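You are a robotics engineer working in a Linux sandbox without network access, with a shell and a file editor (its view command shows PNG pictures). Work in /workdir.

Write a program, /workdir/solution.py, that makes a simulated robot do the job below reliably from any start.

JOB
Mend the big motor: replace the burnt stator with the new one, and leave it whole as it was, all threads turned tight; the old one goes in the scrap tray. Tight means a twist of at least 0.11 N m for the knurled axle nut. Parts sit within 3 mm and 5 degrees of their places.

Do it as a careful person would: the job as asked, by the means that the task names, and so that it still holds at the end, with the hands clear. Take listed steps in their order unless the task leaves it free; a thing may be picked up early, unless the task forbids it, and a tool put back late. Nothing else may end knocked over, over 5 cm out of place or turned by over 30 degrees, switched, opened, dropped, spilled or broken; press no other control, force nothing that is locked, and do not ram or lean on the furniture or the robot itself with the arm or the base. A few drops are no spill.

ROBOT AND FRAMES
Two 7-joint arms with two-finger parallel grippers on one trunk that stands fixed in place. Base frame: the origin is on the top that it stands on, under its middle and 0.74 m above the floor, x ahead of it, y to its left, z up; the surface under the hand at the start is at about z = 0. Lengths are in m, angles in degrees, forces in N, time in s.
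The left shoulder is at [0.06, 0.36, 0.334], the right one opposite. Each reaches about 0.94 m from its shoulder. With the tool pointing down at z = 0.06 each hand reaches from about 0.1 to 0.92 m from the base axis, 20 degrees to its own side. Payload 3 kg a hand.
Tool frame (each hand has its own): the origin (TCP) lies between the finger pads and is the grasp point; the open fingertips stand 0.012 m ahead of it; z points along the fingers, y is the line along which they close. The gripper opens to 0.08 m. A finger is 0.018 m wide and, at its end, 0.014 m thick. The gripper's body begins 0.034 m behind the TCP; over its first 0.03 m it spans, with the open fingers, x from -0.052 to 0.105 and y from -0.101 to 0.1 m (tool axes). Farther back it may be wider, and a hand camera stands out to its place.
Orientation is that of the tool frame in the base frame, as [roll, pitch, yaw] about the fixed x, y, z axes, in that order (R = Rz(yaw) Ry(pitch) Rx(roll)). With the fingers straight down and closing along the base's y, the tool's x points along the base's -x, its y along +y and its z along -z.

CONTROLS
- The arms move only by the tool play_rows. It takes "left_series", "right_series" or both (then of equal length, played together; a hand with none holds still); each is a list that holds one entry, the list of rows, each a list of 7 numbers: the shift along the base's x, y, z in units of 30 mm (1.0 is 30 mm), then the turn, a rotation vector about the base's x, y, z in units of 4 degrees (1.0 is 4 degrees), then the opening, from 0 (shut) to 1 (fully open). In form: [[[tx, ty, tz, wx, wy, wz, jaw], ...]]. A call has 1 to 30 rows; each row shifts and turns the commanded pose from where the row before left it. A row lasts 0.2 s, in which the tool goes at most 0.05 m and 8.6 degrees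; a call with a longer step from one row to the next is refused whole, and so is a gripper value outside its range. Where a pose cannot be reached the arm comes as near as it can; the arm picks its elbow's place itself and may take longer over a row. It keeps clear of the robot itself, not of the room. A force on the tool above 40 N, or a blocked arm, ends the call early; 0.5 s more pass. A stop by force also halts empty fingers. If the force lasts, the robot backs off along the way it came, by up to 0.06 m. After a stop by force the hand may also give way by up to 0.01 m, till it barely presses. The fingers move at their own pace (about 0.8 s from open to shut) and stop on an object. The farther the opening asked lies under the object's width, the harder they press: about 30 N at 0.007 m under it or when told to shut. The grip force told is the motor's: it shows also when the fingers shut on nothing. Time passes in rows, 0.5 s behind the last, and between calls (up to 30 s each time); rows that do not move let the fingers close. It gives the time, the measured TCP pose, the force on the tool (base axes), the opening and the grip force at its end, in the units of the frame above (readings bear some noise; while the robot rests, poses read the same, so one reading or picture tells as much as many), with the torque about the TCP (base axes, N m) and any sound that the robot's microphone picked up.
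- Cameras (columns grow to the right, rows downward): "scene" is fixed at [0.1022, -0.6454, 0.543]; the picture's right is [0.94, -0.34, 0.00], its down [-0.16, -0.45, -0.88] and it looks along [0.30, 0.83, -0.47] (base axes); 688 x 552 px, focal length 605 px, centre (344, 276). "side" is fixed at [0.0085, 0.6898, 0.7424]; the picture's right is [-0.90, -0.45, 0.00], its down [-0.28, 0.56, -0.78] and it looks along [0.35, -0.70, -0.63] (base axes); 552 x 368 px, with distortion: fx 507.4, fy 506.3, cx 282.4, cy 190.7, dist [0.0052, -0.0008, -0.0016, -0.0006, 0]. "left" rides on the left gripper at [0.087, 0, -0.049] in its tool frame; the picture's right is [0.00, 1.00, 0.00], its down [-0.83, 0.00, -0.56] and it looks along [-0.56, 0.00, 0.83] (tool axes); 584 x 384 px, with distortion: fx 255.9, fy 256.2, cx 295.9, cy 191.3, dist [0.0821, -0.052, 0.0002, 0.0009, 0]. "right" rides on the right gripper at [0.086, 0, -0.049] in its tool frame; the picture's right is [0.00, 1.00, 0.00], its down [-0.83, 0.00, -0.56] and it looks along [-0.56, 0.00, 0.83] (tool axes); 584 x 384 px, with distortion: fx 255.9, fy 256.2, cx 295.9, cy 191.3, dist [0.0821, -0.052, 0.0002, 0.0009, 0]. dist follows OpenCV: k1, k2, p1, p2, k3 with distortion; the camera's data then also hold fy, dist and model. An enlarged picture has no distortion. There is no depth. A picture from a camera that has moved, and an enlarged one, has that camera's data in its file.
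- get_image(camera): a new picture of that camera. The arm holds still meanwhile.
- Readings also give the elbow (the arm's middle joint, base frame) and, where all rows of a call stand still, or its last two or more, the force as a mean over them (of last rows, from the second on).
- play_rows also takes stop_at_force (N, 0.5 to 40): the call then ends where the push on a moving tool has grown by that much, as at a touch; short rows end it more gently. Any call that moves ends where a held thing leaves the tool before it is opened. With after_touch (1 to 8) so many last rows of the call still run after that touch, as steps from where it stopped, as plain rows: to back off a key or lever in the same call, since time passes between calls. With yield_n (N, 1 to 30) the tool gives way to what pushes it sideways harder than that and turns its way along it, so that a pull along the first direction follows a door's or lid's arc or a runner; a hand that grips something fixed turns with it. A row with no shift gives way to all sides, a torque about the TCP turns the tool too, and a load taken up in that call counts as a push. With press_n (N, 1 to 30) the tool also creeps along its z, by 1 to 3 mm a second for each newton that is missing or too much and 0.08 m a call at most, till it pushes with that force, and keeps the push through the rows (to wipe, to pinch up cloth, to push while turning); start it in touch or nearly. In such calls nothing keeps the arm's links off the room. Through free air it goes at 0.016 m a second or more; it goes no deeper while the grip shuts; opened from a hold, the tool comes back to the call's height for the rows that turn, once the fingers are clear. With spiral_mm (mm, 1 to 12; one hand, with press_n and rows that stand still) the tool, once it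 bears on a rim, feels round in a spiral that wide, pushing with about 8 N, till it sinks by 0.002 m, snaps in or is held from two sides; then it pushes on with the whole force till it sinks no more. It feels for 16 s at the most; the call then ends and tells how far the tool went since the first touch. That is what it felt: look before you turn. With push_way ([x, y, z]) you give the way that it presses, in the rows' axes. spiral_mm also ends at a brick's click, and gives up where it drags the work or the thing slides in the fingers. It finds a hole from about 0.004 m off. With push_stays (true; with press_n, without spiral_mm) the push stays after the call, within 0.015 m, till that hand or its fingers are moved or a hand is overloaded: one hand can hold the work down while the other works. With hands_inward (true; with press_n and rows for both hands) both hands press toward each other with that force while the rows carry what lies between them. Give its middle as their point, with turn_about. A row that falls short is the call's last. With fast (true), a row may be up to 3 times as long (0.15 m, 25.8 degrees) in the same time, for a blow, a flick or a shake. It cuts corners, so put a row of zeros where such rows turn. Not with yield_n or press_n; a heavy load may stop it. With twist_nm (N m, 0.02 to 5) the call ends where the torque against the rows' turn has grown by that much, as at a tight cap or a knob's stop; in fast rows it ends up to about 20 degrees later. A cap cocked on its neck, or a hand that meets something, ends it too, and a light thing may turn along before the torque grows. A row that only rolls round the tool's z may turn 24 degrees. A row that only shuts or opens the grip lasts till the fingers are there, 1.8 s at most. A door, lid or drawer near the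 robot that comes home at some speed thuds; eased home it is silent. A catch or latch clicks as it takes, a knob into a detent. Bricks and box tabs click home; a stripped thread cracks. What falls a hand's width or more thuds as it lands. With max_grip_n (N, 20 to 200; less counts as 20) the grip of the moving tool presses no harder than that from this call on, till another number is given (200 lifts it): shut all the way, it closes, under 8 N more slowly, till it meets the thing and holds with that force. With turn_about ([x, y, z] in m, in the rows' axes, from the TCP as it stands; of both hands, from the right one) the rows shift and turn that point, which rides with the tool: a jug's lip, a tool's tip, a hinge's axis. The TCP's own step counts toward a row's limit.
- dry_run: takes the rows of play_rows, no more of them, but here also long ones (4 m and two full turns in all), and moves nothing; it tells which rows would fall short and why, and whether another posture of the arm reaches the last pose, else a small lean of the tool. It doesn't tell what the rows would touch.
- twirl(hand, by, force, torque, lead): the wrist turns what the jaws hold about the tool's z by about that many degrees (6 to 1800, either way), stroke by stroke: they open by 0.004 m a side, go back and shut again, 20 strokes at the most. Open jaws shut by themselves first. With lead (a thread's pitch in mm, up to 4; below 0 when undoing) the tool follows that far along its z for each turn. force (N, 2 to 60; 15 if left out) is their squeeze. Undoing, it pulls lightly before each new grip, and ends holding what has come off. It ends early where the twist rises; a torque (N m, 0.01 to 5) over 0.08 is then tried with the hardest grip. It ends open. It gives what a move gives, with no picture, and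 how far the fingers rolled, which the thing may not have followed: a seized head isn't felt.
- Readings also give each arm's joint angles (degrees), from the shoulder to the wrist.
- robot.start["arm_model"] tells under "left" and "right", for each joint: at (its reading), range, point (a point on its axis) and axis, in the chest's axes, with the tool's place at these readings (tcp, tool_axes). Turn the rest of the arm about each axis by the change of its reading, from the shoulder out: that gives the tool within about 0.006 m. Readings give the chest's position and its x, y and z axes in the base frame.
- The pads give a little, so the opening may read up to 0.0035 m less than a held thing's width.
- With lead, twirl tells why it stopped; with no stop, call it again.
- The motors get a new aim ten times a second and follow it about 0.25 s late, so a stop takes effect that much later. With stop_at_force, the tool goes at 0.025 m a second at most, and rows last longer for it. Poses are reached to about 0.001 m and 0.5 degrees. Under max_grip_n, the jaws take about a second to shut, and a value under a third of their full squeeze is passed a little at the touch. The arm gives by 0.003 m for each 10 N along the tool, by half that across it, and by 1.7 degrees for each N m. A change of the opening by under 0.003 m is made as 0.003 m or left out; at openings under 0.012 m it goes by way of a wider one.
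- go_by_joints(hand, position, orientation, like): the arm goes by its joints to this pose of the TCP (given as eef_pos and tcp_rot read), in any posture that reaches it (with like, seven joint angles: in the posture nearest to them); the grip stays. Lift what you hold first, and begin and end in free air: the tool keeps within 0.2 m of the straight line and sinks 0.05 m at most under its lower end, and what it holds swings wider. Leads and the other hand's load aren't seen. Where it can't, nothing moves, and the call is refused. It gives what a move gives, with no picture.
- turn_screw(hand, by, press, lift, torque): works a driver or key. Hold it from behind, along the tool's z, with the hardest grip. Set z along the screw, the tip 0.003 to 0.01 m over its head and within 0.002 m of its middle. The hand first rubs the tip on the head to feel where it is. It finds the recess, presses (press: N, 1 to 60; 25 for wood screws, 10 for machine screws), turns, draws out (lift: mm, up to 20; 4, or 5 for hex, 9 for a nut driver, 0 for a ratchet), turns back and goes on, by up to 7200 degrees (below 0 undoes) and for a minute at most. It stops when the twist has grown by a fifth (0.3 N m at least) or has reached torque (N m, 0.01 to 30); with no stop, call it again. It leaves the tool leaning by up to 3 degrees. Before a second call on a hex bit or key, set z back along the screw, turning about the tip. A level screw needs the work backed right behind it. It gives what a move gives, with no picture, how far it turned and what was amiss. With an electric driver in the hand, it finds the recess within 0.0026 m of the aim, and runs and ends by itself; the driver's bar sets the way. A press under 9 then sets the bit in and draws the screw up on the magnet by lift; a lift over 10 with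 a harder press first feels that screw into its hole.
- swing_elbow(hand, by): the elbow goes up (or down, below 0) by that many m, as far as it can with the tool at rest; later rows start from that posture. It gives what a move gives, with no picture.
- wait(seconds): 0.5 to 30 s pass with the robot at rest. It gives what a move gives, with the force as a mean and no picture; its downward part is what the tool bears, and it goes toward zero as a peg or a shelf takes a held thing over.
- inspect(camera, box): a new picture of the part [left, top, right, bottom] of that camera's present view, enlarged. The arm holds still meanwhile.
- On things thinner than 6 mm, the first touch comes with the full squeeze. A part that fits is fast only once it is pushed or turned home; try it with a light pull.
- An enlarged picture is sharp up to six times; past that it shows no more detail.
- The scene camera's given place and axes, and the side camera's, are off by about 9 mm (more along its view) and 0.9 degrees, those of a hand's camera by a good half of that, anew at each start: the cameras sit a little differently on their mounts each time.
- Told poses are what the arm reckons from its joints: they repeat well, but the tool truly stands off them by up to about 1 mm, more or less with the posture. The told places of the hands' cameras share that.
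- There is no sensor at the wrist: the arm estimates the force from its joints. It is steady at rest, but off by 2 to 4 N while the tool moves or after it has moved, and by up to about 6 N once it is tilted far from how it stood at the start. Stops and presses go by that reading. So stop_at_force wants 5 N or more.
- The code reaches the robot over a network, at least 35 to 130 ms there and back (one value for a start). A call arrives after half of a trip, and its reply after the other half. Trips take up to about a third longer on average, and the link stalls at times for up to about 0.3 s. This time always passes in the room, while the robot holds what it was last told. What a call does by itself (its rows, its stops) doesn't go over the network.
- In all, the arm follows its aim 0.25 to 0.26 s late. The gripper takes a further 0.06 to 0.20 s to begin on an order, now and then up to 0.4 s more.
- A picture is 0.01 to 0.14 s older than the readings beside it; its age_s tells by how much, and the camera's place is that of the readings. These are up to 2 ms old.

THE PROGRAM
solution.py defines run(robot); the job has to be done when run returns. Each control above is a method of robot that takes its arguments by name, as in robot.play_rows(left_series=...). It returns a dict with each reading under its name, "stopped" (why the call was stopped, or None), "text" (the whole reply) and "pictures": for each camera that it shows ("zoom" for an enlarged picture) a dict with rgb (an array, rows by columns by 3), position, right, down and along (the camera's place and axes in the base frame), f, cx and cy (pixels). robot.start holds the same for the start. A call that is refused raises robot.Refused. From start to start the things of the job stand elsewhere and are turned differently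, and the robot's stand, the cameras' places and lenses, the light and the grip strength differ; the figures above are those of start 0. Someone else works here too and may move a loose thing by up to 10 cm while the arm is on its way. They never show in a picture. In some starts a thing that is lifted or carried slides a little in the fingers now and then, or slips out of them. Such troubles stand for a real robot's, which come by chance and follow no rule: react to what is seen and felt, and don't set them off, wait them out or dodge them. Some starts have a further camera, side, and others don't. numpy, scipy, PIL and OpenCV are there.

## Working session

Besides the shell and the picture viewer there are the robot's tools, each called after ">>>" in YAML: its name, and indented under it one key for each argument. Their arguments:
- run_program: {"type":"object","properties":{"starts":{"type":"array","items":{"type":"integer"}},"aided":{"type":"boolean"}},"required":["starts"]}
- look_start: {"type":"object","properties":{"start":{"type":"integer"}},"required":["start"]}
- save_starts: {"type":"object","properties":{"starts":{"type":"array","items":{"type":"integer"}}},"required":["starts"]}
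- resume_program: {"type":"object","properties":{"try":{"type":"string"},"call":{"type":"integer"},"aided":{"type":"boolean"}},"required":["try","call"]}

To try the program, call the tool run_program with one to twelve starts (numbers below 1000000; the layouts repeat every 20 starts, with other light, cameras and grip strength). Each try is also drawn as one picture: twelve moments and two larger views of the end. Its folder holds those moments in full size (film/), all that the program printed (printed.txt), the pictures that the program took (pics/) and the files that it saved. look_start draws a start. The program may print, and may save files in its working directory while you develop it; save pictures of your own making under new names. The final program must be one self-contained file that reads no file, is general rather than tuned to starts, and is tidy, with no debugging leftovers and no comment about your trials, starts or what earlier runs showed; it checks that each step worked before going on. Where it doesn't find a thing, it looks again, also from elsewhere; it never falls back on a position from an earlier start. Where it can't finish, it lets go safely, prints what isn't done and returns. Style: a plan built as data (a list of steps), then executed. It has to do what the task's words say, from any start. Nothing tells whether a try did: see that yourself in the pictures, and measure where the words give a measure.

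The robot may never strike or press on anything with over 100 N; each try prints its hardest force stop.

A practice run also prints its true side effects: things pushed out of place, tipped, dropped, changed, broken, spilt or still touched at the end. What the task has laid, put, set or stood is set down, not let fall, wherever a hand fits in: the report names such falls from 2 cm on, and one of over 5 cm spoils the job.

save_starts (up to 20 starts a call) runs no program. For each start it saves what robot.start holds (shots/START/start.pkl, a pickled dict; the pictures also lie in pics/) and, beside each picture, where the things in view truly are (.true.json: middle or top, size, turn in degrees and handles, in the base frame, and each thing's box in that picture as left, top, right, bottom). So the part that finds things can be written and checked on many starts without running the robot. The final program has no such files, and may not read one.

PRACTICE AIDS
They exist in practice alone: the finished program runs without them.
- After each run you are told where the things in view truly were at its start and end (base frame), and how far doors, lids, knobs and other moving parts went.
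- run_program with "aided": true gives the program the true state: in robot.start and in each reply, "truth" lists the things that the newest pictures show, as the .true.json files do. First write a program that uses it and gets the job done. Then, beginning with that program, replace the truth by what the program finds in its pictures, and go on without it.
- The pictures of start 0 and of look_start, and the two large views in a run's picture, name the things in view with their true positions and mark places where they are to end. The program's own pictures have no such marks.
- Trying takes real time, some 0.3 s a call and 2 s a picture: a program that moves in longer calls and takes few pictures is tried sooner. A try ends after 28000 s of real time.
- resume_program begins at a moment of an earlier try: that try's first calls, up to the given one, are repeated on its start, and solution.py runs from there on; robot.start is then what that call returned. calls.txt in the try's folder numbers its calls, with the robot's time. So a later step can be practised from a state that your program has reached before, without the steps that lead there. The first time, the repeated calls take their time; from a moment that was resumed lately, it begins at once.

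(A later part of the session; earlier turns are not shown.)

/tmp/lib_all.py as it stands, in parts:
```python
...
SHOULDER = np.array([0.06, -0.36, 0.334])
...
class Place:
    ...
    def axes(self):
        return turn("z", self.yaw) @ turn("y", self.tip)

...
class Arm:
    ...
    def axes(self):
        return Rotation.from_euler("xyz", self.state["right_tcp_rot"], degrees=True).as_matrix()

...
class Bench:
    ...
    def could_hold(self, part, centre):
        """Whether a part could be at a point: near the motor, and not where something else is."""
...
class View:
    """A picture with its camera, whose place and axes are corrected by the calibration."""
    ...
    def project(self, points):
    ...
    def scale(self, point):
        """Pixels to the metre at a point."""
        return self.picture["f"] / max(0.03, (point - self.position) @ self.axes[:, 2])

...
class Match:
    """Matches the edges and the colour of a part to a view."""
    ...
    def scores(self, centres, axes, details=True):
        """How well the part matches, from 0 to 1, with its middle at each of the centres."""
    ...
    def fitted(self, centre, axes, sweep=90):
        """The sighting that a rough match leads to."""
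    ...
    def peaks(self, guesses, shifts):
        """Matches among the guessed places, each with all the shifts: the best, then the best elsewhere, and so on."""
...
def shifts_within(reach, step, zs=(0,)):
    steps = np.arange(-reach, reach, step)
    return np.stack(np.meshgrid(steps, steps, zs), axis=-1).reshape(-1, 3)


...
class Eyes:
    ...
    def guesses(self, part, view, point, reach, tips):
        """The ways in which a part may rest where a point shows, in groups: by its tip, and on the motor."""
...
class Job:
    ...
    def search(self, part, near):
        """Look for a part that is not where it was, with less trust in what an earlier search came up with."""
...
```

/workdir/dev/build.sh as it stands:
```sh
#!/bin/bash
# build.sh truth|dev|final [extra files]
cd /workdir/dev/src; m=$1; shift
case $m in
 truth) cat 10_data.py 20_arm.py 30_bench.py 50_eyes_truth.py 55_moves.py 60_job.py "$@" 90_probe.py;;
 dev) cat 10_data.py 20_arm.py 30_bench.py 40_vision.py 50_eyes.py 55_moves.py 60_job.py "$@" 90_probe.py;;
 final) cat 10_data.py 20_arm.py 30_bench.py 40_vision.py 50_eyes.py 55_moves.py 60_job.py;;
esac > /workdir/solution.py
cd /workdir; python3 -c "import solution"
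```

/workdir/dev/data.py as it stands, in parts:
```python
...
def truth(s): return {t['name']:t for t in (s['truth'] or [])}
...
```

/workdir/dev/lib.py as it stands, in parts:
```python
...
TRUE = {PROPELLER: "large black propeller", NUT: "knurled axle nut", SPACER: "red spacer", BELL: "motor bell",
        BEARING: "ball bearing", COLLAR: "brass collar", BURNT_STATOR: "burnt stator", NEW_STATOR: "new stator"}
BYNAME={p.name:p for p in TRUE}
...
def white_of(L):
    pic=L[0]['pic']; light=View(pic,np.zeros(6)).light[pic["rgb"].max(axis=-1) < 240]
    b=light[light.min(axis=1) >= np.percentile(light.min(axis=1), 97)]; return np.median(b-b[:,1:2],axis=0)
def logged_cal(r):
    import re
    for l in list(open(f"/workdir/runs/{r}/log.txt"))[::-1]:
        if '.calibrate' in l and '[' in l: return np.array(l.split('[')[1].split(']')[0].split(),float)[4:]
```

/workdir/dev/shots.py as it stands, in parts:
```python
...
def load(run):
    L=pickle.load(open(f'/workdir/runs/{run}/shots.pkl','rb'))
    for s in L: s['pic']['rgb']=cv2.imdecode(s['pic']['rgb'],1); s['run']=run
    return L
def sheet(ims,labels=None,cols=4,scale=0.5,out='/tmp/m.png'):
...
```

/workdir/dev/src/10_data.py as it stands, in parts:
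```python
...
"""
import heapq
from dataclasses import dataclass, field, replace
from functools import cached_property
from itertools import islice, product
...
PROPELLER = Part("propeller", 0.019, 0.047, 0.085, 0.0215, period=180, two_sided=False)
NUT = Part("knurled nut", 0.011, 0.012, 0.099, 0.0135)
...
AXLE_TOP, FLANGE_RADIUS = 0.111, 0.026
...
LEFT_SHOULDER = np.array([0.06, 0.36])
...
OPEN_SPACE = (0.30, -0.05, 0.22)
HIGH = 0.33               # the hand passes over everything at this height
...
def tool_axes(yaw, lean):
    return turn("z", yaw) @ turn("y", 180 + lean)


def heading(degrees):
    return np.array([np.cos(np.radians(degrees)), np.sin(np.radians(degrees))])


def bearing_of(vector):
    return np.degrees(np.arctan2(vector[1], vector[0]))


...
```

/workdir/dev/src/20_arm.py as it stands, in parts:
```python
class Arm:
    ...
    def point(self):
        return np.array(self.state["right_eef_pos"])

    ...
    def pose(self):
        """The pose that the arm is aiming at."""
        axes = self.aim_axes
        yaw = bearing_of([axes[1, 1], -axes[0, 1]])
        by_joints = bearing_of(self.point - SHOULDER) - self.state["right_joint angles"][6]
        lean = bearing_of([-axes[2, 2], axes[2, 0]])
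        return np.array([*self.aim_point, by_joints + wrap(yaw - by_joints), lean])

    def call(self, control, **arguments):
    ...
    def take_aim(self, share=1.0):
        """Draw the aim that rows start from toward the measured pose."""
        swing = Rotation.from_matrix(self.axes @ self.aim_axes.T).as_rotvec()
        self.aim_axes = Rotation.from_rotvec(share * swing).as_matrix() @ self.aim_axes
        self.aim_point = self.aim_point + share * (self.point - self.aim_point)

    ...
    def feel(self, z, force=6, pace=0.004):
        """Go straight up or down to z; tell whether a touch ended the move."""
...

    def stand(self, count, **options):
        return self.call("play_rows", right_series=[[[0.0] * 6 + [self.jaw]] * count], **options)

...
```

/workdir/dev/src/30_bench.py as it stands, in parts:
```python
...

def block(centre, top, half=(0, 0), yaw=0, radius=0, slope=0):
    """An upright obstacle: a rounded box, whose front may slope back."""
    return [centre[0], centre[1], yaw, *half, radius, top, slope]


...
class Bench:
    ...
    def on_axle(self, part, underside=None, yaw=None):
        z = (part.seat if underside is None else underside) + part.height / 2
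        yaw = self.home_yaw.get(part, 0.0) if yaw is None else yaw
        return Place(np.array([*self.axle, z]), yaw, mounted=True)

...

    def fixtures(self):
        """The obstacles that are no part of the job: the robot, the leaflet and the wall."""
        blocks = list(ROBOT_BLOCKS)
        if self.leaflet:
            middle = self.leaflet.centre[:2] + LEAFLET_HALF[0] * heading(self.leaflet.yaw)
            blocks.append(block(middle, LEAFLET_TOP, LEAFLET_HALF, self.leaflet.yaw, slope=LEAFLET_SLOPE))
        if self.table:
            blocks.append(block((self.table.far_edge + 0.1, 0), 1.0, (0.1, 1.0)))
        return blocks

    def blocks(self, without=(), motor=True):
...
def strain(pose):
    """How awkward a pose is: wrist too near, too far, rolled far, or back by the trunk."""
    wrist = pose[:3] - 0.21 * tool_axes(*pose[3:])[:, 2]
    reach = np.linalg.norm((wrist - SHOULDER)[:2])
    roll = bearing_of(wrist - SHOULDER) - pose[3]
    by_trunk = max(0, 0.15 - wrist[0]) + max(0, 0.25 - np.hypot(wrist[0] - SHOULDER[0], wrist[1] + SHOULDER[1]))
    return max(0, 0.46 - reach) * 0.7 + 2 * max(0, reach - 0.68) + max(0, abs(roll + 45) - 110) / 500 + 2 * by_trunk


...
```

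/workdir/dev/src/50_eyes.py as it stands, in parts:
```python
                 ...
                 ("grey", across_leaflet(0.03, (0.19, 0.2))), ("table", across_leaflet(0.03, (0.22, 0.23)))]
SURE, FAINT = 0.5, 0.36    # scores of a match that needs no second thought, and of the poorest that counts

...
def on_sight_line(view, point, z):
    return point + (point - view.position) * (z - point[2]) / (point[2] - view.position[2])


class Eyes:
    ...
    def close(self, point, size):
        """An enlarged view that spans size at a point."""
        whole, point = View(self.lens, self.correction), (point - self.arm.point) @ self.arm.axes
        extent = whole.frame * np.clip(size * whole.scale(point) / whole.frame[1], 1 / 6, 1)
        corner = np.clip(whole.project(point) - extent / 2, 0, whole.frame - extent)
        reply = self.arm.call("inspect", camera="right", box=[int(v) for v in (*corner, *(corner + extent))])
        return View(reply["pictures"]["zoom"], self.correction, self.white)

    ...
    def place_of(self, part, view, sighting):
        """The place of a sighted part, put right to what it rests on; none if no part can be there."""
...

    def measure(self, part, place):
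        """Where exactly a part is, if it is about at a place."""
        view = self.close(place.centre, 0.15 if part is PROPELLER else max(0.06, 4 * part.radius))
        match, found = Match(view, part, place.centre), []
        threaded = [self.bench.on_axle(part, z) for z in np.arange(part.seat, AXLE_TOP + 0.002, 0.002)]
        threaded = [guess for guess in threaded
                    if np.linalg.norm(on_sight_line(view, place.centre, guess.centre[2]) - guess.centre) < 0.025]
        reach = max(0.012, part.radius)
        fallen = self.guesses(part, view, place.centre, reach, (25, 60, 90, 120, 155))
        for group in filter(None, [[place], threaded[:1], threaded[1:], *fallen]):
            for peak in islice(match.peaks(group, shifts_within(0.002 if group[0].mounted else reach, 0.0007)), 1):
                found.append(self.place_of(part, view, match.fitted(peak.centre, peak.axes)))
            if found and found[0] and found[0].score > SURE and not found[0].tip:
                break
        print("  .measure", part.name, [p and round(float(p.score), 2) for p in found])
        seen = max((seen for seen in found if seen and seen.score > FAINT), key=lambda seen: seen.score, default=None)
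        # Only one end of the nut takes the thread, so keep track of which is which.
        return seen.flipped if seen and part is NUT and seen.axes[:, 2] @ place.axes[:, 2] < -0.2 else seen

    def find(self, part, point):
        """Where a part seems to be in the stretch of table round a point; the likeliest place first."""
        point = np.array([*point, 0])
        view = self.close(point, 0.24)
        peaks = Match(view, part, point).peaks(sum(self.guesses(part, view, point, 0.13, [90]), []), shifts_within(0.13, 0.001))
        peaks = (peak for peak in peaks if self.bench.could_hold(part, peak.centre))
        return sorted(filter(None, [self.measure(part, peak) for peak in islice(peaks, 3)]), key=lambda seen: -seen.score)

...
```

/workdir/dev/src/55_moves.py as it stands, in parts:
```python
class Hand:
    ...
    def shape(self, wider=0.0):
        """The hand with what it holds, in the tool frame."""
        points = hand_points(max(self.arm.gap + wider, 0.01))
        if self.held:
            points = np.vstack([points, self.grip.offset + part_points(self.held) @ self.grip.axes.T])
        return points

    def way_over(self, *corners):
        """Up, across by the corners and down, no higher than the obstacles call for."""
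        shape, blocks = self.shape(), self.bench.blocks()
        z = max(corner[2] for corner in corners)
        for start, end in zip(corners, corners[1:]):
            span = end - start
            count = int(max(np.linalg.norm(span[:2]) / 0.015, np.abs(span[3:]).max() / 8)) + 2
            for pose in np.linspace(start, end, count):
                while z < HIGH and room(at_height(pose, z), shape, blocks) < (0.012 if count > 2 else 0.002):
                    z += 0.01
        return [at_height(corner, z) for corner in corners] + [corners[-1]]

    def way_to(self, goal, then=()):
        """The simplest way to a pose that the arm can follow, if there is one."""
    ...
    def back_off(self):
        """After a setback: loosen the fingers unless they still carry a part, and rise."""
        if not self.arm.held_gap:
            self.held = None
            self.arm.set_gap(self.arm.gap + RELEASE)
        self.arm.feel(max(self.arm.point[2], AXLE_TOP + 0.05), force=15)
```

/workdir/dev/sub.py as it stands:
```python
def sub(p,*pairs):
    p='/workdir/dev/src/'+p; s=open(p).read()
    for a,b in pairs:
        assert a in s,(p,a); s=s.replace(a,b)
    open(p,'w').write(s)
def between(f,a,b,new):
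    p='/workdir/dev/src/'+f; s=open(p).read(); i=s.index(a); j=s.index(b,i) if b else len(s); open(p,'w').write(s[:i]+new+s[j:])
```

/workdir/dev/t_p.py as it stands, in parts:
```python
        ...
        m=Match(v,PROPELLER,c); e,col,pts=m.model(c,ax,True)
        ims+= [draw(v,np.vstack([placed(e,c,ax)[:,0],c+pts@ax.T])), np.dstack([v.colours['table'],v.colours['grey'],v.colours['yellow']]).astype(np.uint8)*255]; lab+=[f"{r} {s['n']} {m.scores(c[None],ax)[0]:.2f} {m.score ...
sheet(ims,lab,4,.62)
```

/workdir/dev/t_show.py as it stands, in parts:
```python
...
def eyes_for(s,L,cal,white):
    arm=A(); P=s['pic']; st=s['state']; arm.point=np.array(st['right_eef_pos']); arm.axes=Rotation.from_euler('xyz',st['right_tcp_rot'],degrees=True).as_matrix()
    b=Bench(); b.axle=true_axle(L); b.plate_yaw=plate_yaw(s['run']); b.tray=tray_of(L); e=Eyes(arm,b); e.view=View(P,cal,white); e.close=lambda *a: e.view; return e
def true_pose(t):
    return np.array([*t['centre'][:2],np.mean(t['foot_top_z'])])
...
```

View /workdir/runs/037_start62/film.png

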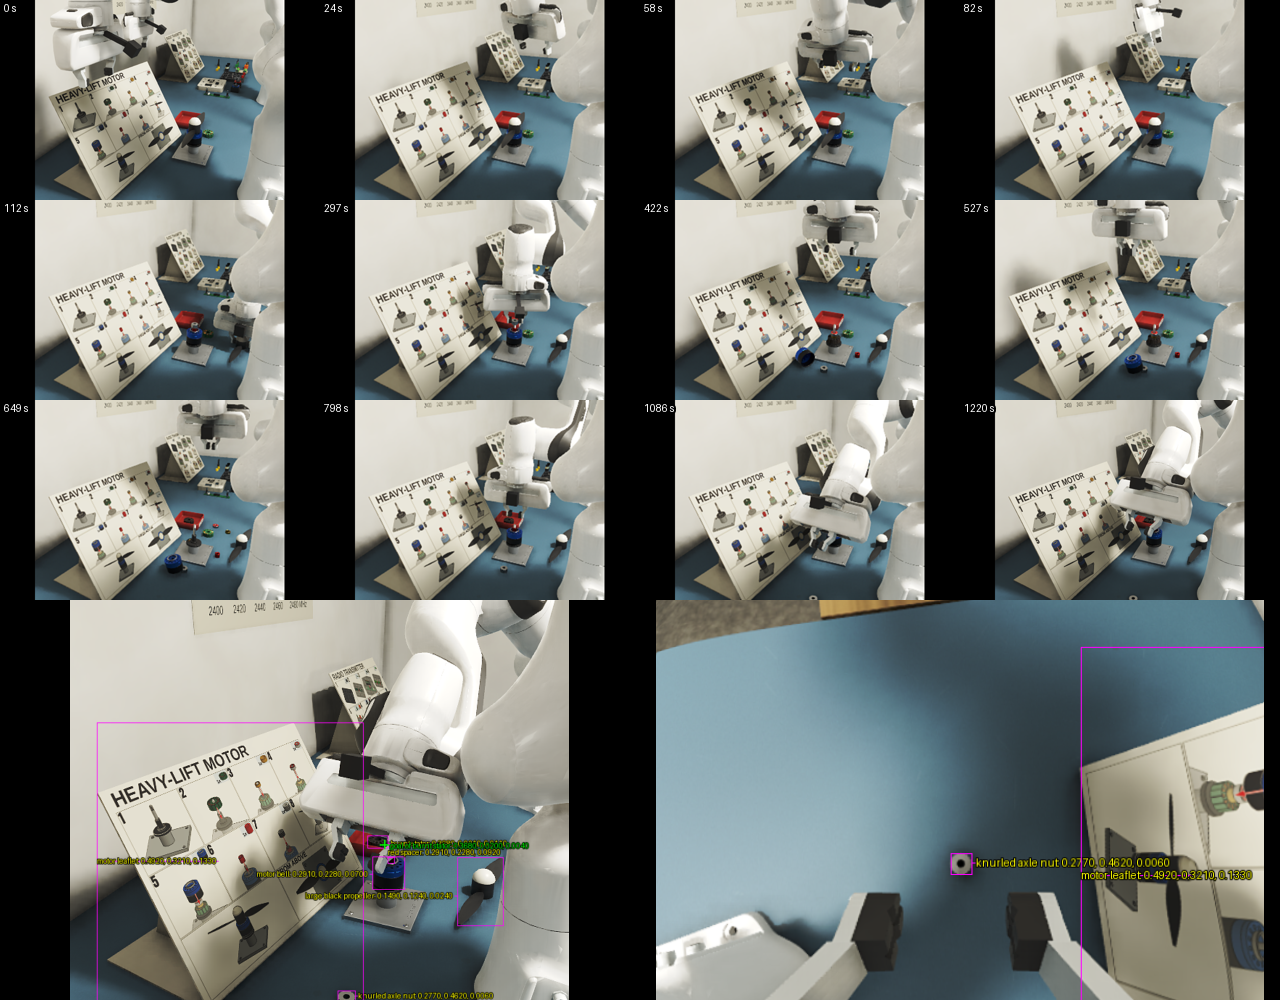

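```bash
cd /workdir/runs; sed -n '487,492p' 037_start62/trace.txt | cut -c1-260; grep -v dry_run 037_start62/trace.txt | awk '$1>486' | cut -c1-230 | head -20; echo; grep dry_run 037_start62/trace.txt | awk '$1>486' | sed 's/.*(row [0-9]*: //; s/;.*//' | sort | uniq -c | sort -rn | head; echo; grep -v dry_run 037_start66/trace.txt | awk '$1>457' | cut -c1-230 | head -20; grep dry_run 037_start66/trace.txt | awk '$1>457' | sed 's/.*(row [0-9]*: //; s/;.*//' | sort | uniq -c | sort -rn | head; python3 - <<'E'
import pickle
s=pickle.load(open('/workdir/shots/0/start.pkl','rb'))
for j in s['arm_model']['right'].get('joints',[]) if isinstance(s['arm_model']['right'],dict) else s['arm_model']['right']: print(j)
print(s['arm_model']['right'].keys())
E
```

```text
 487 dry_run row 2, 3, 4, 5, 6, 7, 8, 9 (row 2: the arm would meet the other arm; short by 0.073 m and 0.0 degrees; no clear posture reaches the last pose from here)
 488 dry_run row 2, 3, 4, 5, 6, 7, 8, 9, 10 (row 2: the arm would meet the other arm; short by 0.073 m and 0.0 degrees; no clear posture reaches the last pose from here)
 489 dry_run row 2, 3, 4, 5, 6, 7, 8, 9, 10 (row 2: the arm would meet the other arm; short by 0.073 m and 0.0 degrees; no clear posture reaches the last pose from here)
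 490 dry_run row 2, 3, 4, 5, 6, 7, 8, 9, 10 (row 2: the arm would meet the other arm; short by 0.073 m and 0.0 degrees; no clear posture reaches the last pose from here)
 491 dry_run row 2, 3, 4, 5, 15, 16, 17 (row 2: the arm would meet the other arm; short by 0.073 m and 0.0 degrees; no clear posture reaches the last pose from here)
 492 dry_run row 1, 2, 3, 4, 5, 6, 7, 8, 9, 10 (row 1: the arm would meet the other arm; short by 0.041 m and 0.0 degrees; no clear posture reaches the last pose from here)
6697 t=1209.0 play_rows play<move<withdraw<attempt                   p=[0.2741, 0.4422, 0.2037] r=[179.7, -47.2, 80.3] F=[-1.5, -1.1, 0.3] Mz=-0.07 gap=0.01 g=0.1 q=[55, 50, 20, 83, -47, 3, -151]  
6698 t=1209.7 play_rows play<move<withdraw<attempt                   p=[0.2729, 0.4419, 0.2049] r=[179.7, -47.2, 80.4] F=[-2.0, -1.2, 0.8] Mz=-0.19 gap=0.01 g=0.0 q=[55, 50, 20, 83, -47, 3, -151]  
6699 t=1211.1 play_rows stand<set_gap<back_off<attempt               p=[0.273, 0.4419, 0.2048] r=[179.7, -47.2, 80.4] F=[-2.0, -1.2, 0.6] Mz=-0.19 gap=0.0191 g=0.1 q=[55, 50, 20, 83, -47, 3, -151]  
6700 t=1211.8 play_rows play<feel<back_off<attempt                   p=[0.2736, 0.4425, 0.2055] r=[-179.6, -47.3, 79.9] F=[-2.5, -0.3, 1.1] Mz=-0.16 gap=0.0191 g=0.0 q=[54, 50, 20, 83, -47, 3, -151]  
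6701 t=1212.6 play_rows play<move<withdraw<attempt                   p=[0.2738, 0.4424, 0.2055] r=[-179.7, -47.3, 79.9] F=[-2.3, -0.6, 1.4] Mz=-0.16 gap=0.0191 g=0.1 q=[54, 50, 20, 83, -47, 3, -151]  
6702 t=1213.4 play_rows play<move<withdraw<attempt                   p=[0.2738, 0.4424, 0.2055] r=[-179.7, -47.3, 79.9] F=[-2.5, -0.6, 1.3] Mz=-0.17 gap=0.0191 g=0.0 q=[54, 50, 20, 83, -47, 3, -151]  
6703 t=1214.9 play_rows stand<set_gap<back_off<attempt               p=[0.2738, 0.4424, 0.2055] r=[-179.7, -47.3, 79.9] F=[-2.4, -0.7, 1.4] Mz=-0.15 gap=0.0281 g=0.1 q=[54, 50, 20, 83, -47, 3, -151]  
6704 t=1215.7 play_rows play<feel<back_off<attempt                   p=[0.2738, 0.4424, 0.2055] r=[-179.7, -47.3, 79.9] F=[-2.4, -0.5, 1.2] Mz=-0.16 gap=0.0281 g=0.1 q=[54, 50, 20, 83, -47, 3, -151]  
6705 t=1216.4 play_rows play<move<withdraw<attempt                   p=[0.2738, 0.4424, 0.2055] r=[-179.7, -47.3, 79.9] F=[-2.4, -0.5, 1.3] Mz=-0.16 gap=0.0281 g=0.0 q=[54, 50, 20, 83, -47, 3, -151]  
6706 t=1217.2 play_rows play<move<withdraw<attempt                   p=[0.2738, 0.4424, 0.2055] r=[-179.7, -47.3, 79.9] F=[-2.5, -0.4, 1.2] Mz=-0.17 gap=0.0281 g=0.0 q=[54, 50, 20, 83, -47, 3, -151]  
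6707 t=1218.5 play_rows stand<set_gap<back_off<attempt               p=[0.2738, 0.4424, 0.2054] r=[-179.7, -47.3, 79.9] F=[-2.5, -0.5, 1.2] Mz=-0.17 gap=0.037 g=0.0 q=[54, 50, 20, 83, -47, 3, -151]  
6708 t=1219.8 play_rows play<feel<back_off<attempt                   p=[0.2731, 0.442, 0.2049] r=[-179.9, -47.4, 80.0] F=[-1.7, -0.4, 1.2] Mz=0.0 gap=0.037 g=0.0 q=[50, 52, 27, 81, -60, 6, -143]  

   6210 the arm would meet the other arm

 551 t= 764.7 play_rows play<move<travel<stand_at                    p=[0.1305, 0.061, 0.3364] r=[179.8, 19.7, 14.9] F=[0.7, 0.4, -2.0] Mz=0.11 gap=0.021 g=33.3 q=[-26, 50, 112, 132, -26, 76, -89]  
 552 t= 768.6 play_rows play<move<travel<stand_at                    p=[0.1306, 0.0626, 0.3367] r=[179.9, -46.9, -59.8] F=[-1.7, -1.0, -0.6] Mz=0.08 gap=0.021 g=32.8 q=[-37, -7, 126, 113, -17, 102, -30]  
 553 t= 769.8 play_rows play<move<travel<stand_at                    p=[0.0992, 0.0708, 0.3366] r=[179.9, -46.9, -59.7] F=[0.7, -2.3, -0.1] Mz=0.05 gap=0.021 g=33.0 q=[-39, -9, 131, 110, -15, 104, -28]  
 554 t= 770.6 play_rows play<move<travel<stand_at                    p=[0.0992, 0.0707, 0.3365] r=[179.9, -46.9, -59.7] F=[0.7, -2.4, -0.1] Mz=0.06 gap=0.021 g=33.5 q=[-39, -9, 131, 111, -15, 104, -28]  
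 555 t= 771.5 play_rows play<feel<back_off<bring                     p=[0.0992, 0.0708, 0.3365] r=[179.9, -46.9, -59.7] F=[0.7, -2.3, -0.1] Mz=0.06 gap=0.021 g=33.2 q=[-39, -9, 131, 111, -15, 104, -28]  
    309 the arm would meet the other arm
    121 the arm would meet the robot's body
     57 the arm is stretched
      2 joint 4 at its end (1 is at the shoulder)
      1 joint 3 at its end (1 is at the shoulder)
      1 joint 1, 7 at its end (1 is at the shoulder)
      1  550 dry_run 
      1  546 dry_run 
dict_keys(['at', 'range', 'point', 'axis', 'slides', 'tcp', 'tool_axes'])
```

```bash
cd /workdir/dev; cat t_show.py; python3 - <<'E'
import pickle,numpy as np
s=pickle.load(open('/workdir/shots/0/start.pkl','rb'))
m=s['arm_model']['right']
print(m['range']); print(np.round(m['point'],3))
E
grep -n "inspect" ../runs/037_start67/trace.txt | awk '$1+0>128' | head -12 | cut -c1-30 | tr '\n' ' '
```

```text
"""t_show.py run:call ... : re-measure with current code, draw truth (green) and fit (magenta)"""
from lib import *
import sys,io,contextlib
class A: pass
def plate_yaw(r):
    for l in list(open(f"/workdir/runs/{r}/log.txt"))[::-1]:
        if '.calibrate' in l and '[' in l: return float(l.split('[')[1].split(']')[0].split()[2])
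    return 0.
def tray_of(L):
    for s in L:
        t=truth(s).get('scrap tray')
        if t: return Place(np.array([*t['centre'][:2],0]),t['yaw']+90)

def eyes_for(s,L,cal,white):
    arm=A(); P=s['pic']; st=s['state']; arm.point=np.array(st['right_eef_pos']); arm.axes=Rotation.from_euler('xyz',st['right_tcp_rot'],degrees=True).as_matrix()
    b=Bench(); b.axle=true_axle(L); b.plate_yaw=plate_yaw(s['run']); b.tray=tray_of(L); e=Eyes(arm,b); e.view=View(P,cal,white); e.close=lambda *a: e.view; return e
def true_pose(t):
    return np.array([*t['centre'][:2],np.mean(t['foot_top_z'])])
def redo(r,s,L,cal,white):
    e=eyes_for(s,L,cal,white); p=BYNAME[s['loc']['part']]; t=truth(s).get(TRUE[p]); got=[]
    orig=Match.fitted
    def f(self,*a,**k): x=orig(self,*a,**k); got.append(x); return x
    Match.fitted=f
    with contextlib.redirect_stdout(io.StringIO()):
        res=e.in_hand(p,Grip(**s['loc']['grip'])) if 'in_hand' in s['path'] else e.measure(p,Place(**s['loc']['place']))
    Match.fitted=orig
    return e,p,t,got,res
if __name__=='__main__':
  ims=[];lab=[]
  for a in sys.argv[1:]:
    r,ns=a.split(':'); L=load(r); cal=logged_cal(r); white=white_of(L)
    for s in [s for s in L if str(s['n']) in ns.split(',')]:
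        e,p,t,got,res=redo(r,s,L,cal,white); v=e.view; im=v.picture['rgb'].copy(); o=f"{r[4:]} {s['n']}"
        if got:
            S=max(got); m=Match(v,p,S.centre); im=draw(v,placed(m.model(S.centre,S.axes,True)[0],S.centre,S.axes)[:,0],im); o+=f" fit {S.score:.2f} tip {np.degrees(np.arccos(S.axes[2,2])):.0f}"
            if t: o+=f" {(1000*(S.centre-true_pose(t))).round()}"
        if t and t['tilt']<3:
            c=true_pose(t); m=Match(v,p,c); S=m.fitted(c,turn('z',t['yaw']+90)); im=draw(v,placed(m.model(S.centre,S.axes,True)[0],S.centre,S.axes)[::2,0],im,(0,255,0)); o+=f" true {S.score:.2f}"
        print(o,[round(float(g.score),2) for g in got],t and (t['centre'],t['tilt'])); ims.append(im); lab.append(o)
  sheet(ims,lab,min(3,len(ims)),.8)
[[-164.0, 164.0], [-99.0, 99.0], [-164.0, 164.0], [6.0, 174.0], [-164.0, 164.0], [-33.0, 179.0], [-209.0, 119.0]]
[[ 0.06  -0.36   0.   ]
 [ 0.06  -0.36   0.   ]
 [ 0.075 -0.348  0.316]
 [ 0.136 -0.293  0.311]
 [ 0.42  -0.03   0.243]
 [ 0.42  -0.03   0.243]
 [ 0.484  0.03   0.136]]
137: 137 inspect  138: 138 inspect  139: 139 inspect  140: 140 inspect  144: 144 inspect  145: 145 inspect  146: 146 inspect  147: 147 inspect  151: 151 inspect  152: 152 inspect  153: 153 inspect  154: 154 inspect  
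```

```bash
cd /workdir/dev; cat > t_find.py <<'E'
"""t_find.py run:calls : re-run the coarse peaks of find, tell the rank of the true place"""
from t_show import *
ims=[];lab=[]
for a in sys.argv[1:]:
    r,ns=a.split(':'); L=load(r); cal=logged_cal(r); white=white_of(L)
    for s in [s for s in L if str(s['n']) in ns.split(',')]:
        e=eyes_for(s,L,cal,white); p=BYNAME[s['loc']['part']]; t=truth(s).get(TRUE[p]); v=e.view
        h=v.position+v.axes[:,2]*(-v.position[2]/v.axes[2,2]); 
        c=np.array([ (v.frame[0]/2-v.picture['cx'])/v.picture['f'], (v.frame[1]/2-v.picture['cy'])/v.picture['f'],1])@v.axes.T; point=v.position-c*v.position[2]/c[2]
        m=Match(v,p,point); im=v.picture['rgb'].copy()
        pk=list(islice((k for k in m.peaks(sum(e.guesses(p,v,point,0.13,[90]),[]),shifts_within(0.13,0.001)) if e.bench.could_hold(p,k.centre)),8))
        tc=true_pose(t) if t else None
        print(r,s['n'],[(round(float(m.scores(k.centre[None],k.axes,False)[0]),2),round(k.tip),int(1000*np.linalg.norm(v.project(k.centre)-v.project(tc))/v.scale(tc)) if t else None) for k in pk], t and round(float(m.scores(tc+shifts_within(.002,.0005),np.eye(3),False).max()),2))
        for i,k in enumerate(pk):
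            u=v.project(k.centre).astype(int); cv2.putText(im,str(i),tuple(int(x) for x in u+[8,-8]),0,.5,(255,0,255),1); cv2.circle(im,tuple(int(x) for x in u),2,(255,0,255),-1)
        ims.append(im); lab.append(f"{r} {s['n']}")
sheet(ims,lab,min(2,len(ims)),1)
E
python3 t_find.py 037_start67:137,144,151,158
```

```text
037_start67 137 [(0.6, 0, 1), (0.42, 0, 172), (0.34, 0, 169), (0.36, 0, 172), (0.26, 0, 107), (0.21, 0, 104), (0.2, 0, 101), (0.24, 90, 146)] 0.62
037_start67 144 [(0.68, 0, 1), (0.5, 0, 2), (0.38, 0, 49), (0.16, 90, 82), (0.14, 90, 86), (0.27, 0, 53), (0.26, 90, 89), (0.23, 90, 76)] 0.71
037_start67 151 [(0.33, 90, 89), (0.34, 0, 18), (0.24, 0, 38), (0.23, 0, 64), (0.28, 0, 17), (0.22, 90, 85), (0.2, 90, 8), (0.14, 90, 16)] 0.19
037_start67 158 [(0.62, 0, 1), (0.34, 0, 3), (0.26, 0, 109), (0.31, 0, 89), (0.19, 0, 136), (0.2, 0, 105), (0.22, 90, 54), (0.23, 0, 45)] 0.61
```

View /tmp/m.png

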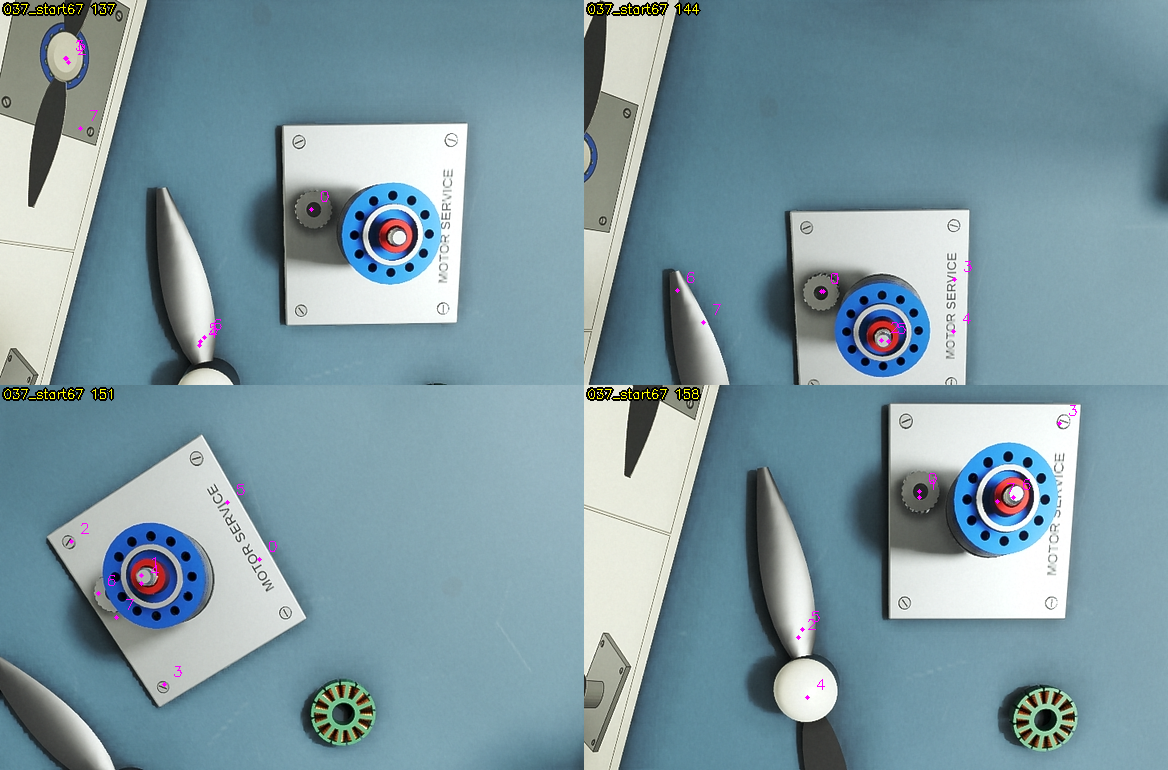

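```bash
cd /workdir/dev; sed -n '/^step 7:/,$p' ../runs/037_start67/log.txt | grep "measure" | head -8; grep "calibrate\|survey" ../runs/037_start67/log.txt | cut -c1-330; python3 t_show.py 037_start67:138,145,159; python3 - <<'E'
from lib import *
L=load('037_start67')
for s in L:
    if s['n'] in (138,139,140,145): print(s['n'], s['path'][:5], s['loc'].get('place'))
E
```

```text
  .measure knurled nut [0.56]
  .measure knurled nut [0.24, 0.24, 0.08, 0.14, 0.18]
  .measure knurled nut [None, 0.3, 0.2, 0.12, 0.2]
  .measure knurled nut [None, 0.31, 0.19, 0.09, 0.21]
  .measure knurled nut [0.36, 0.36, 0.15, 0.12, 0.19, 0.18]
  .measure knurled nut [0.2, 0.34, 0.22, 0.14, 0.18, 0.21]
  .measure knurled nut [0.26, 0.0, 0.0, 0.12, -0.08, 0.2, 0.25, 0.26]
  .measure knurled nut [-0.08, 0.29, 0.0, -0.08, None, 0.19, 0.21, 0.26]
  .survey 0.94180495 Place(centre=array([0.474, 0.09 , 0.   ]), yaw=-20.0, tip=0.0, mounted=False, score=1.0) Place(centre=array([ 0.298, -0.174,  0.   ]), yaw=80.0, tip=0.0, mounted=False, score=1.0) [0.298 0.074 0.   ] 0.7520000000000009
step 3: measure the motor and calibrate the hand camera on it
  .calibrate 6 0.7886363636363637 [ 0.2914  0.0787  0.1421  0.1729 -0.0033  0.0019 -0.0047 -0.0081  0.0167  0.0098] 0.79 0.79 0.37 0.42 0.37 0.78
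  .survey 0.9562017 Place(centre=array([0.47, 0.09, 0.  ]), yaw=-20.0, tip=0.0, mounted=False, score=1.0) Place(centre=array([ 0.294, -0.17 ,  0.   ]), yaw=80.0, tip=0.0, mounted=False, score=1.0) [0.29  0.078 0.   ] 0.7480000000000009
start67 138 fit 0.22 tip 89 [12. -9. -0.] true 0.22 [0.19, 0.2, 0.15, 0.18, 0.22] ([0.328, 0.066, 0.014], 0)
start67 145 fit 0.30 tip 3 [ 0.  2. -4.] true 0.19 [0.3, 0.3, 0.21, 0.21, 0.23, 0.26] ([0.328, 0.066, 0.014], 0)
start67 159 fit 0.33 tip 6 [0. 1. 5.] true 0.29 [0.33, 0.33, 0.23, 0.18, 0.2] ([0.328, 0.066, 0.014], 0)
138 ['call', 'close', 'measure', '_m', 'find'] {'centre': array([0.3283, 0.067 , 0.014 ]), 'yaw': 0.0, 'tip': 0, 'mounted': False, 'score': 1.0}
139 ['call', 'close', 'measure', '_m', 'find'] {'centre': array([ 0.4517, -0.0067,  0.063 ]), 'yaw': 0.0, 'tip': 0, 'mounted': False, 'score': 1.0}
140 ['call', 'close', 'measure', '_m', 'find'] {'centre': array([0.436 , 0.0036, 0.111 ]), 'yaw': 0.0, 'tip': 0, 'mounted': False, 'score': 1.0}
145 ['call', 'close', 'measure', '_m', 'find'] {'centre': array([0.3275, 0.0678, 0.014 ]), 'yaw': 0.0, 'tip': 0, 'mounted': False, 'score': 1.0}
```

View /tmp/m.png

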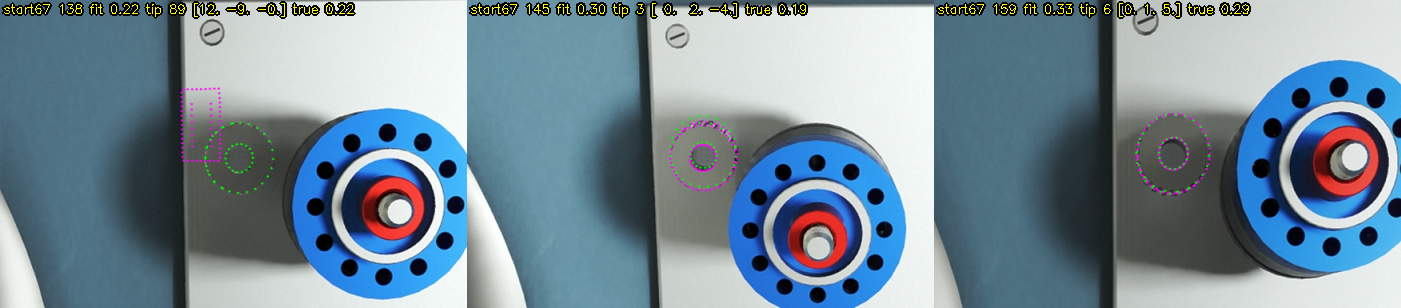

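```bash
cd /workdir/dev; python3 - <<'E'
from lib import *
L=load('037_start67')
ims=[];lab=[]
for s in L:
    if s['n'] in (137,138,144,145):
        im=s['pic']['rgb']; v=View(s['pic'],logged_cal('037_start67')); u=v.project(np.array([.328,.066,.02])); k=v.scale(np.array([.328,.066,.02]))*0.025
        c=im[int(u[1]-k):int(u[1]+k),int(u[0]-k):int(u[0]+k)]; ims.append(cv2.resize(c,(300,300))); lab.append(f"{s['n']} f={s['pic']['f']:.0f}")
sheet(ims,lab,4,1)
E
```

```text
(no output)
```

View /tmp/m.png

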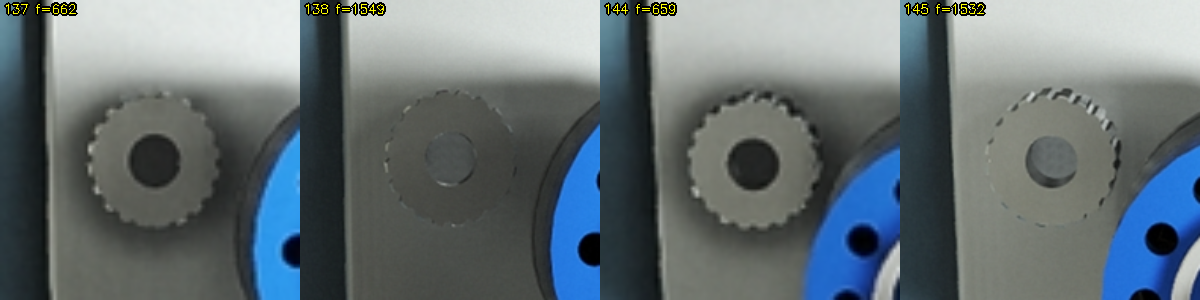

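```bash
cd /workdir/dev; cat > t_q6.py <<'E'
from lib import *
import re,glob
rows=[]
for f in glob.glob('../runs/03[3-7]_start*/trace.txt'):
    for l in open(f):
        m=re.search(r'p=\[(.*?)\] r=\[(.*?)\].*q=\[(.*?)\]',l)
        if m and 'travel' in l:
            p,r,q=[np.array([float(x) for x in g.split(',')]) for g in m.groups()]
            R=Rotation.from_euler('xyz',r,degrees=True).as_matrix(); w=p-0.21*R[:,2]; d=(w-SHOULDER); reach=np.linalg.norm(d[:2])
            rows.append((q[5],reach,w[2],R[:2,2]@d[:2]/reach,q[2],q[4]))
a=np.array(rows); print(len(a))
X=np.c_[np.ones(len(a)),a[:,1:4]]; c=np.linalg.lstsq(X,a[:,0],rcond=None)[0]; print(c,np.std(X@c-a[:,0]))
low=a[a[:,0]<25]; print(len(low)); print(np.round(np.c_[low,np.c_[np.ones(len(low)),low[:,1:4]]@c][np.argsort(low[:,0])][::max(1,len(low)//15)],2))
for o in (0.2,0.3,0.4,0.5,0.6): s=a[(a[:,3]>o)&(a[:,3]<o+.1)]; print(o,len(s),len(s) and np.percentile(s[:,0],[0,10,50]))
E
python3 t_q6.py
```

```text
5346
[-31.6065  53.4308 124.1317 -68.9355] 7.348381238038277
332
[[-17.     0.36   0.24   0.3  -38.   -18.    -3.15]
 [  6.     0.19   0.19   0.11 142.   127.    -5.12]
 [ 10.     0.43   0.26   0.12  36.   -41.    15.98]
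 [ 14.     0.43   0.25   0.    19.   -27.    22.86]
 [ 15.     0.38   0.28  -0.    44.   -36.    23.31]
 [ 16.     0.43   0.26   0.01  25.   -33.    23.16]
 [ 17.     0.44   0.25  -0.    26.   -34.    23.5 ]
 [ 18.     0.46   0.26   0.    25.   -30.    24.78]
 [ 19.     0.46   0.26  -0.    24.   -29.    25.3 ]
 [ 20.     0.46   0.26   0.    28.   -34.    25.01]
 [ 20.     0.43   0.25   0.    39.   -50.    22.55]
 [ 21.     0.63   0.49   0.56 150.    19.    24.12]
 [ 22.     0.29   0.27  -0.13 104.    51.    26.14]
 [ 23.     0.5    0.28   0.    18.   -16.    29.89]
 [ 24.     0.46   0.28  -0.    39.   -37.    27.69]
 [ 24.     0.49   0.28   0.    29.   -27.    29.65]]
0.2 61 [-17.   8.  32.]
0.3 25 [-17.   -4.4  37. ]
0.4 23 [ 4. 18. 27.]
0.5 41 [-2. 11. 25.]
0.6 1 [-1. -1. -1.]
```

```bash
cd /workdir/dev; cat sub.py; cp -r src keep2; python3 - <<'E'
from sub import *
sub('src/30_bench.py' if 0 else '30_bench.py',
('''    """How awkward a pose is: wrist too near, too far, rolled far, or back by the trunk."""
    wrist = pose[:3] - 0.21 * tool_axes(*pose[3:])[:, 2]
    reach = np.linalg.norm((wrist - SHOULDER)[:2])
    roll = bearing_of(wrist - SHOULDER) - pose[3]
    by_trunk = max(0, 0.15 - wrist[0]) + max(0, 0.25 - np.hypot(wrist[0] - SHOULDER[0], wrist[1] + SHOULDER[1]))
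    return max(0, 0.46 - reach) * 0.7 + 2 * max(0, reach - 0.68) + max(0, abs(roll + 45) - 110) / 500 + 2 * by_trunk
''','''    """How awkward a pose is: wrist too near, too far, too straight, rolled far, or back by the trunk."""
    pointing = tool_axes(*pose[3:])[:, 2]
    wrist = pose[:3] - 0.21 * pointing
    reach, way = np.linalg.norm((wrist - SHOULDER)[:2]), bearing_of(wrist - SHOULDER)
    excesses = [0.46 - reach, reach - 0.68, pointing[:2] @ heading(way) - 0.35, abs(way - pose[3] + 45) - 110,
                0.15 - wrist[0], 0.25 - np.linalg.norm(wrist[:2] - LEFT_SHOULDER)]
    return np.maximum(0, excesses) @ [0.7, 2, 0.5, 0.002, 2, 2]
'''),
('''    def fixtures(self):''','''    def fixtures(self):'''))
sub('55_moves.py',
('''        shape, blocks = self.shape(), self.bench.blocks()
        z = max(''','''        shape, blocks = self.shape(), [low for low in self.bench.blocks() if low.top < HIGH]
        z = max('''),
('''        self.arm.feel(max(self.arm.point[2], AXLE_TOP + 0.05), force=15)
''','''        self.arm.feel(max(self.arm.point[2], AXLE_TOP + 0.05), force=15)
        if not self.way_to(np.array([*OPEN_SPACE, 90, 0])):
            self.arm.unwind()
'''),
('''"""After a setback: loosen the fingers unless they still carry a part, and rise."""''',
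 '''"""After a setback: loosen the fingers unless they still carry a part, rise, and get out of any dead end."""'''))
sub('20_arm.py',
('''    def stand(self, count''','''    def unwind(self):
        """Rise as far as the arm goes, then go by the joints into the open, in a posture like the first."""
        self.feel(max(self.point[2], HIGH), force=15)
        self.call("go_by_joints", hand="right", position=[*OPEN_SPACE[:2], HIGH], orientation=[180, 0, 225],
                  like=list(self.robot.start["right_joint angles"]))
        self.take_aim()

    def stand(self, count'''))
sub('30_bench.py',
('''def block(centre, top, half=(0, 0), yaw=0, radius=0, slope=0):
    """An upright obstacle: a rounded box, whose front may slope back."""
    return [centre[0], centre[1], yaw, *half, radius, top, slope]
''','''Block = namedtuple("Block", "x y yaw half_x half_y radius top slope")


def block(centre, top, half=(0, 0), yaw=0, radius=0, slope=0):
    """An upright obstacle: a rounded box, whose front may slope back."""
    return Block(centre[0], centre[1], yaw, *half, radius, top, slope)
'''))
sub('10_data.py',('import heapq\n','import heapq\nfrom collections import namedtuple\n'))
between('50_eyes.py','    def measure(self, part, place):','    def find(self, part, point):','''    def best_match(self, part, place, view):
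        """The likeliest place of a part that is about at a place: as it was, elsewhere on the axle, or fallen."""
        match, found = Match(view, part, place.centre), []
        threaded = [self.bench.on_axle(part, z) for z in np.arange(part.seat, AXLE_TOP + 0.002, 0.002)]
        threaded = [guess for guess in threaded
                    if np.linalg.norm(on_sight_line(view, place.centre, guess.centre[2]) - guess.centre) < 0.025]
        reach = max(0.012, part.radius)
        fallen = self.guesses(part, view, place.centre, reach, (25, 60, 90, 120, 155))
        for group in filter(None, [[place], threaded[:1], threaded[1:], *fallen]):
            for peak in islice(match.peaks(group, shifts_within(0.002 if group[0].mounted else reach, 0.0007)), 1):
                found.append(self.place_of(part, view, match.fitted(peak.centre, peak.axes)))
            if found and found[0] and found[0].score > SURE and not found[0].tip:
                break
        print("  .measure", part.name, [p and round(float(p.score), 2) for p in found])
        return max(filter(None, found), key=lambda seen: seen.score, default=None)

    def measure(self, part, place):
        """Where exactly a part is, if it is about at a place; grey on grey it stands out better in a wider view."""
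        close_up = 0.15 if part is PROPELLER else max(0.06, 4 * part.radius)
        for size, least in [(close_up, FAINT), (STRETCH, SURE)][:1 + (part is NUT)]:
            seen = self.best_match(part, place, self.close(place.centre, size))
            if seen and seen.score > least:
                # Only one end of the nut takes the thread, so keep track of which is which.
                return seen.flipped if part is NUT and seen.axes[:, 2] @ place.axes[:, 2] < -0.2 else seen
        return None

''')
sub('50_eyes.py',('view = self.close(point, 0.24)','view = self.close(point, STRETCH)'),
('''SURE, FAINT = 0.5''','''STRETCH = 0.24             # of table that one view of a search spans
SURE, FAINT = 0.5'''))
E
grep -n "def measure" -B3 -A3 src/50_eyes.py | head -20; ./build.sh dev x_drop2.py
```

```text
def sub(p,*pairs):
    p='/workdir/dev/src/'+p; s=open(p).read()
    for a,b in pairs:
        assert a in s,(p,a); s=s.replace(a,b)
    open(p,'w').write(s)
def between(f,a,b,new):
    p='/workdir/dev/src/'+f; s=open(p).read(); i=s.index(a); j=s.index(b,i) if b else len(s); open(p,'w').write(s[:i]+new+s[j:])
189-        print("  .measure", part.name, [p and round(float(p.score), 2) for p in found])
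190-        return max(filter(None, found), key=lambda seen: seen.score, default=None)
191-
192:    def measure(self, part, place):
193-        """Where exactly a part is, if it is about at a place; grey on grey it stands out better in a wider view."""
194-        close_up = 0.15 if part is PROPELLER else max(0.06, 4 * part.radius)
195-        for size, least in [(close_up, FAINT), (STRETCH, SURE)][:1 + (part is NUT)]:
```

```bash
cd /workdir/dev; python3 - <<'E'
from sub import *
sub('50_eyes.py',('for size, least in [(close_up, FAINT), (STRETCH, SURE)][:1 + (part is NUT)]:','for size, least in ((close_up, FAINT), (STRETCH, SURE)):'))
sub('55_moves.py',('''AXLE_TOP + 0.05), force=15)
''','''AXLE_TOP + 0.05), force=15)
        self.arm.take_aim()
'''))
E
./build.sh dev x_drop2.py; cat > t_wide.py <<'E'
"""best_match on the wide search views: true place vs false peaks"""
from t_show import *
import glob,os
res={}
for r in sys.argv[1:]:
    L=load(r); cal=logged_cal(r); white=white_of(L)
    for s in [s for s in L if s['path'][2]=='find'][:8]:
        e=eyes_for(s,L,cal,white); p=BYNAME[s['loc']['part']]; t=truth(s).get(TRUE[p]); v=e.view
        c=np.array([ (v.frame[0]/2-v.picture['cx'])/v.picture['f'], (v.frame[1]/2-v.picture['cy'])/v.picture['f'],1])@v.axes.T; point=v.position-c*v.position[2]/c[2]
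        m=Match(v,p,point)
        pk=list(islice((k for k in m.peaks(sum(e.guesses(p,v,point,0.13,[90]),[]),shifts_within(0.13,0.001)) if e.bench.could_hold(p,k.centre)),3))
        for k in pk:
            with contextlib.redirect_stdout(io.StringIO()): f=e.best_match(p,k,v)
            if not f: continue
            ok=bool(t) and np.linalg.norm(f.centre-true_pose(t))<0.006
            res.setdefault((p.name,ok),[]).append(round(float(f.score),2))
            if not ok and f.score>0.45: print('FALSE',r,s['n'],p.name,f.centre.round(3),round(f.tip),round(f.score,2),t and t['centre'])
for k in sorted(res): print(k,sorted(res[k])[-14:] if not k[1] else sorted(res[k]))
E
timeout 560 python3 t_wide.py 037_start67 037_start61 037_start64 037_start63 037_start62 037_start41
```

```text
FALSE 037_start67 144 knurled nut [0.321 0.057 0.097] 0 0.5 [0.328, 0.066, 0.014]
FALSE 037_start61 152 knurled nut [0.222 0.003 0.023] 90 0.45 [0.221, 0.003, 0.011]
FALSE 037_start63 177 red spacer [0.141 0.128 0.007] 0 0.49 [0.255, 0.157, 0.016]
FALSE 037_start63 177 red spacer [0.141 0.129 0.007] 0 0.49 [0.255, 0.157, 0.016]
FALSE 037_start63 177 red spacer [0.141 0.129 0.007] 0 0.48 [0.255, 0.157, 0.016]
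FALSE 037_start63 277 red spacer [0.241 0.128 0.113] 0 0.56 [0.255, 0.157, 0.016]
FALSE 037_start63 277 red spacer [0.141 0.128 0.007] 0 0.45 [0.255, 0.157, 0.016]
FALSE 037_start62 251 bell [0.323 0.342 0.02 ] 0 0.74 [0.321, 0.338, 0.026]
('bearing', np.False_) [0.38, 0.4]
('bearing', np.True_) [0.64]
('bell', np.False_) [0.14, 0.15, 0.15, 0.19, 0.2, 0.22, 0.23, 0.25, 0.29, 0.31, 0.32, 0.74]
('bell', np.True_) [0.54, 0.56, 0.58, 0.59, 0.71]
('knurled nut', np.False_) [0.32, 0.32, 0.33, 0.33, 0.35, 0.35, 0.36, 0.38, 0.38, 0.38, 0.39, 0.39, 0.45, 0.5]
('knurled nut', np.True_) [0.46, 0.48, 0.53, 0.61, 0.61, 0.63, 0.66, 0.68, 0.69]
('new stator', np.False_) [0.12, 0.13]
('new stator', np.True_) [0.7, 0.72, 0.72, 0.74, 0.75, 0.75, 0.76, 0.77]
('propeller', np.False_) [0.15, 0.17, 0.19, 0.2, 0.21, 0.23, 0.24, 0.24, 0.25, 0.25, 0.26, 0.27]
('propeller', np.True_) [0.56, 0.66, 0.74]
('red spacer', np.False_) [0.09, 0.19, 0.26, 0.31, 0.38, 0.45, 0.48, 0.49, 0.49, 0.56]
('red spacer', np.True_) [0.52, 0.52, 0.58, 0.84, 0.84]
```

```bash
cd /workdir/dev; python3 - <<'E'
from sub import *
sub('50_eyes.py',('for size, least in ((close_up, FAINT), (STRETCH, SURE)):','for size, least in [(close_up, FAINT)] + [(STRETCH, SURE)] * (part is NUT):'),
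('"""Where exactly a part is, if it is about at a place; grey on grey it stands out better in a wider view."""','"""Where exactly a part is, if it is about at a place; on the grey plate the nut shows best in a wide view."""'))
E
./build.sh dev x_drop2.py
```

```text
(no output)
```

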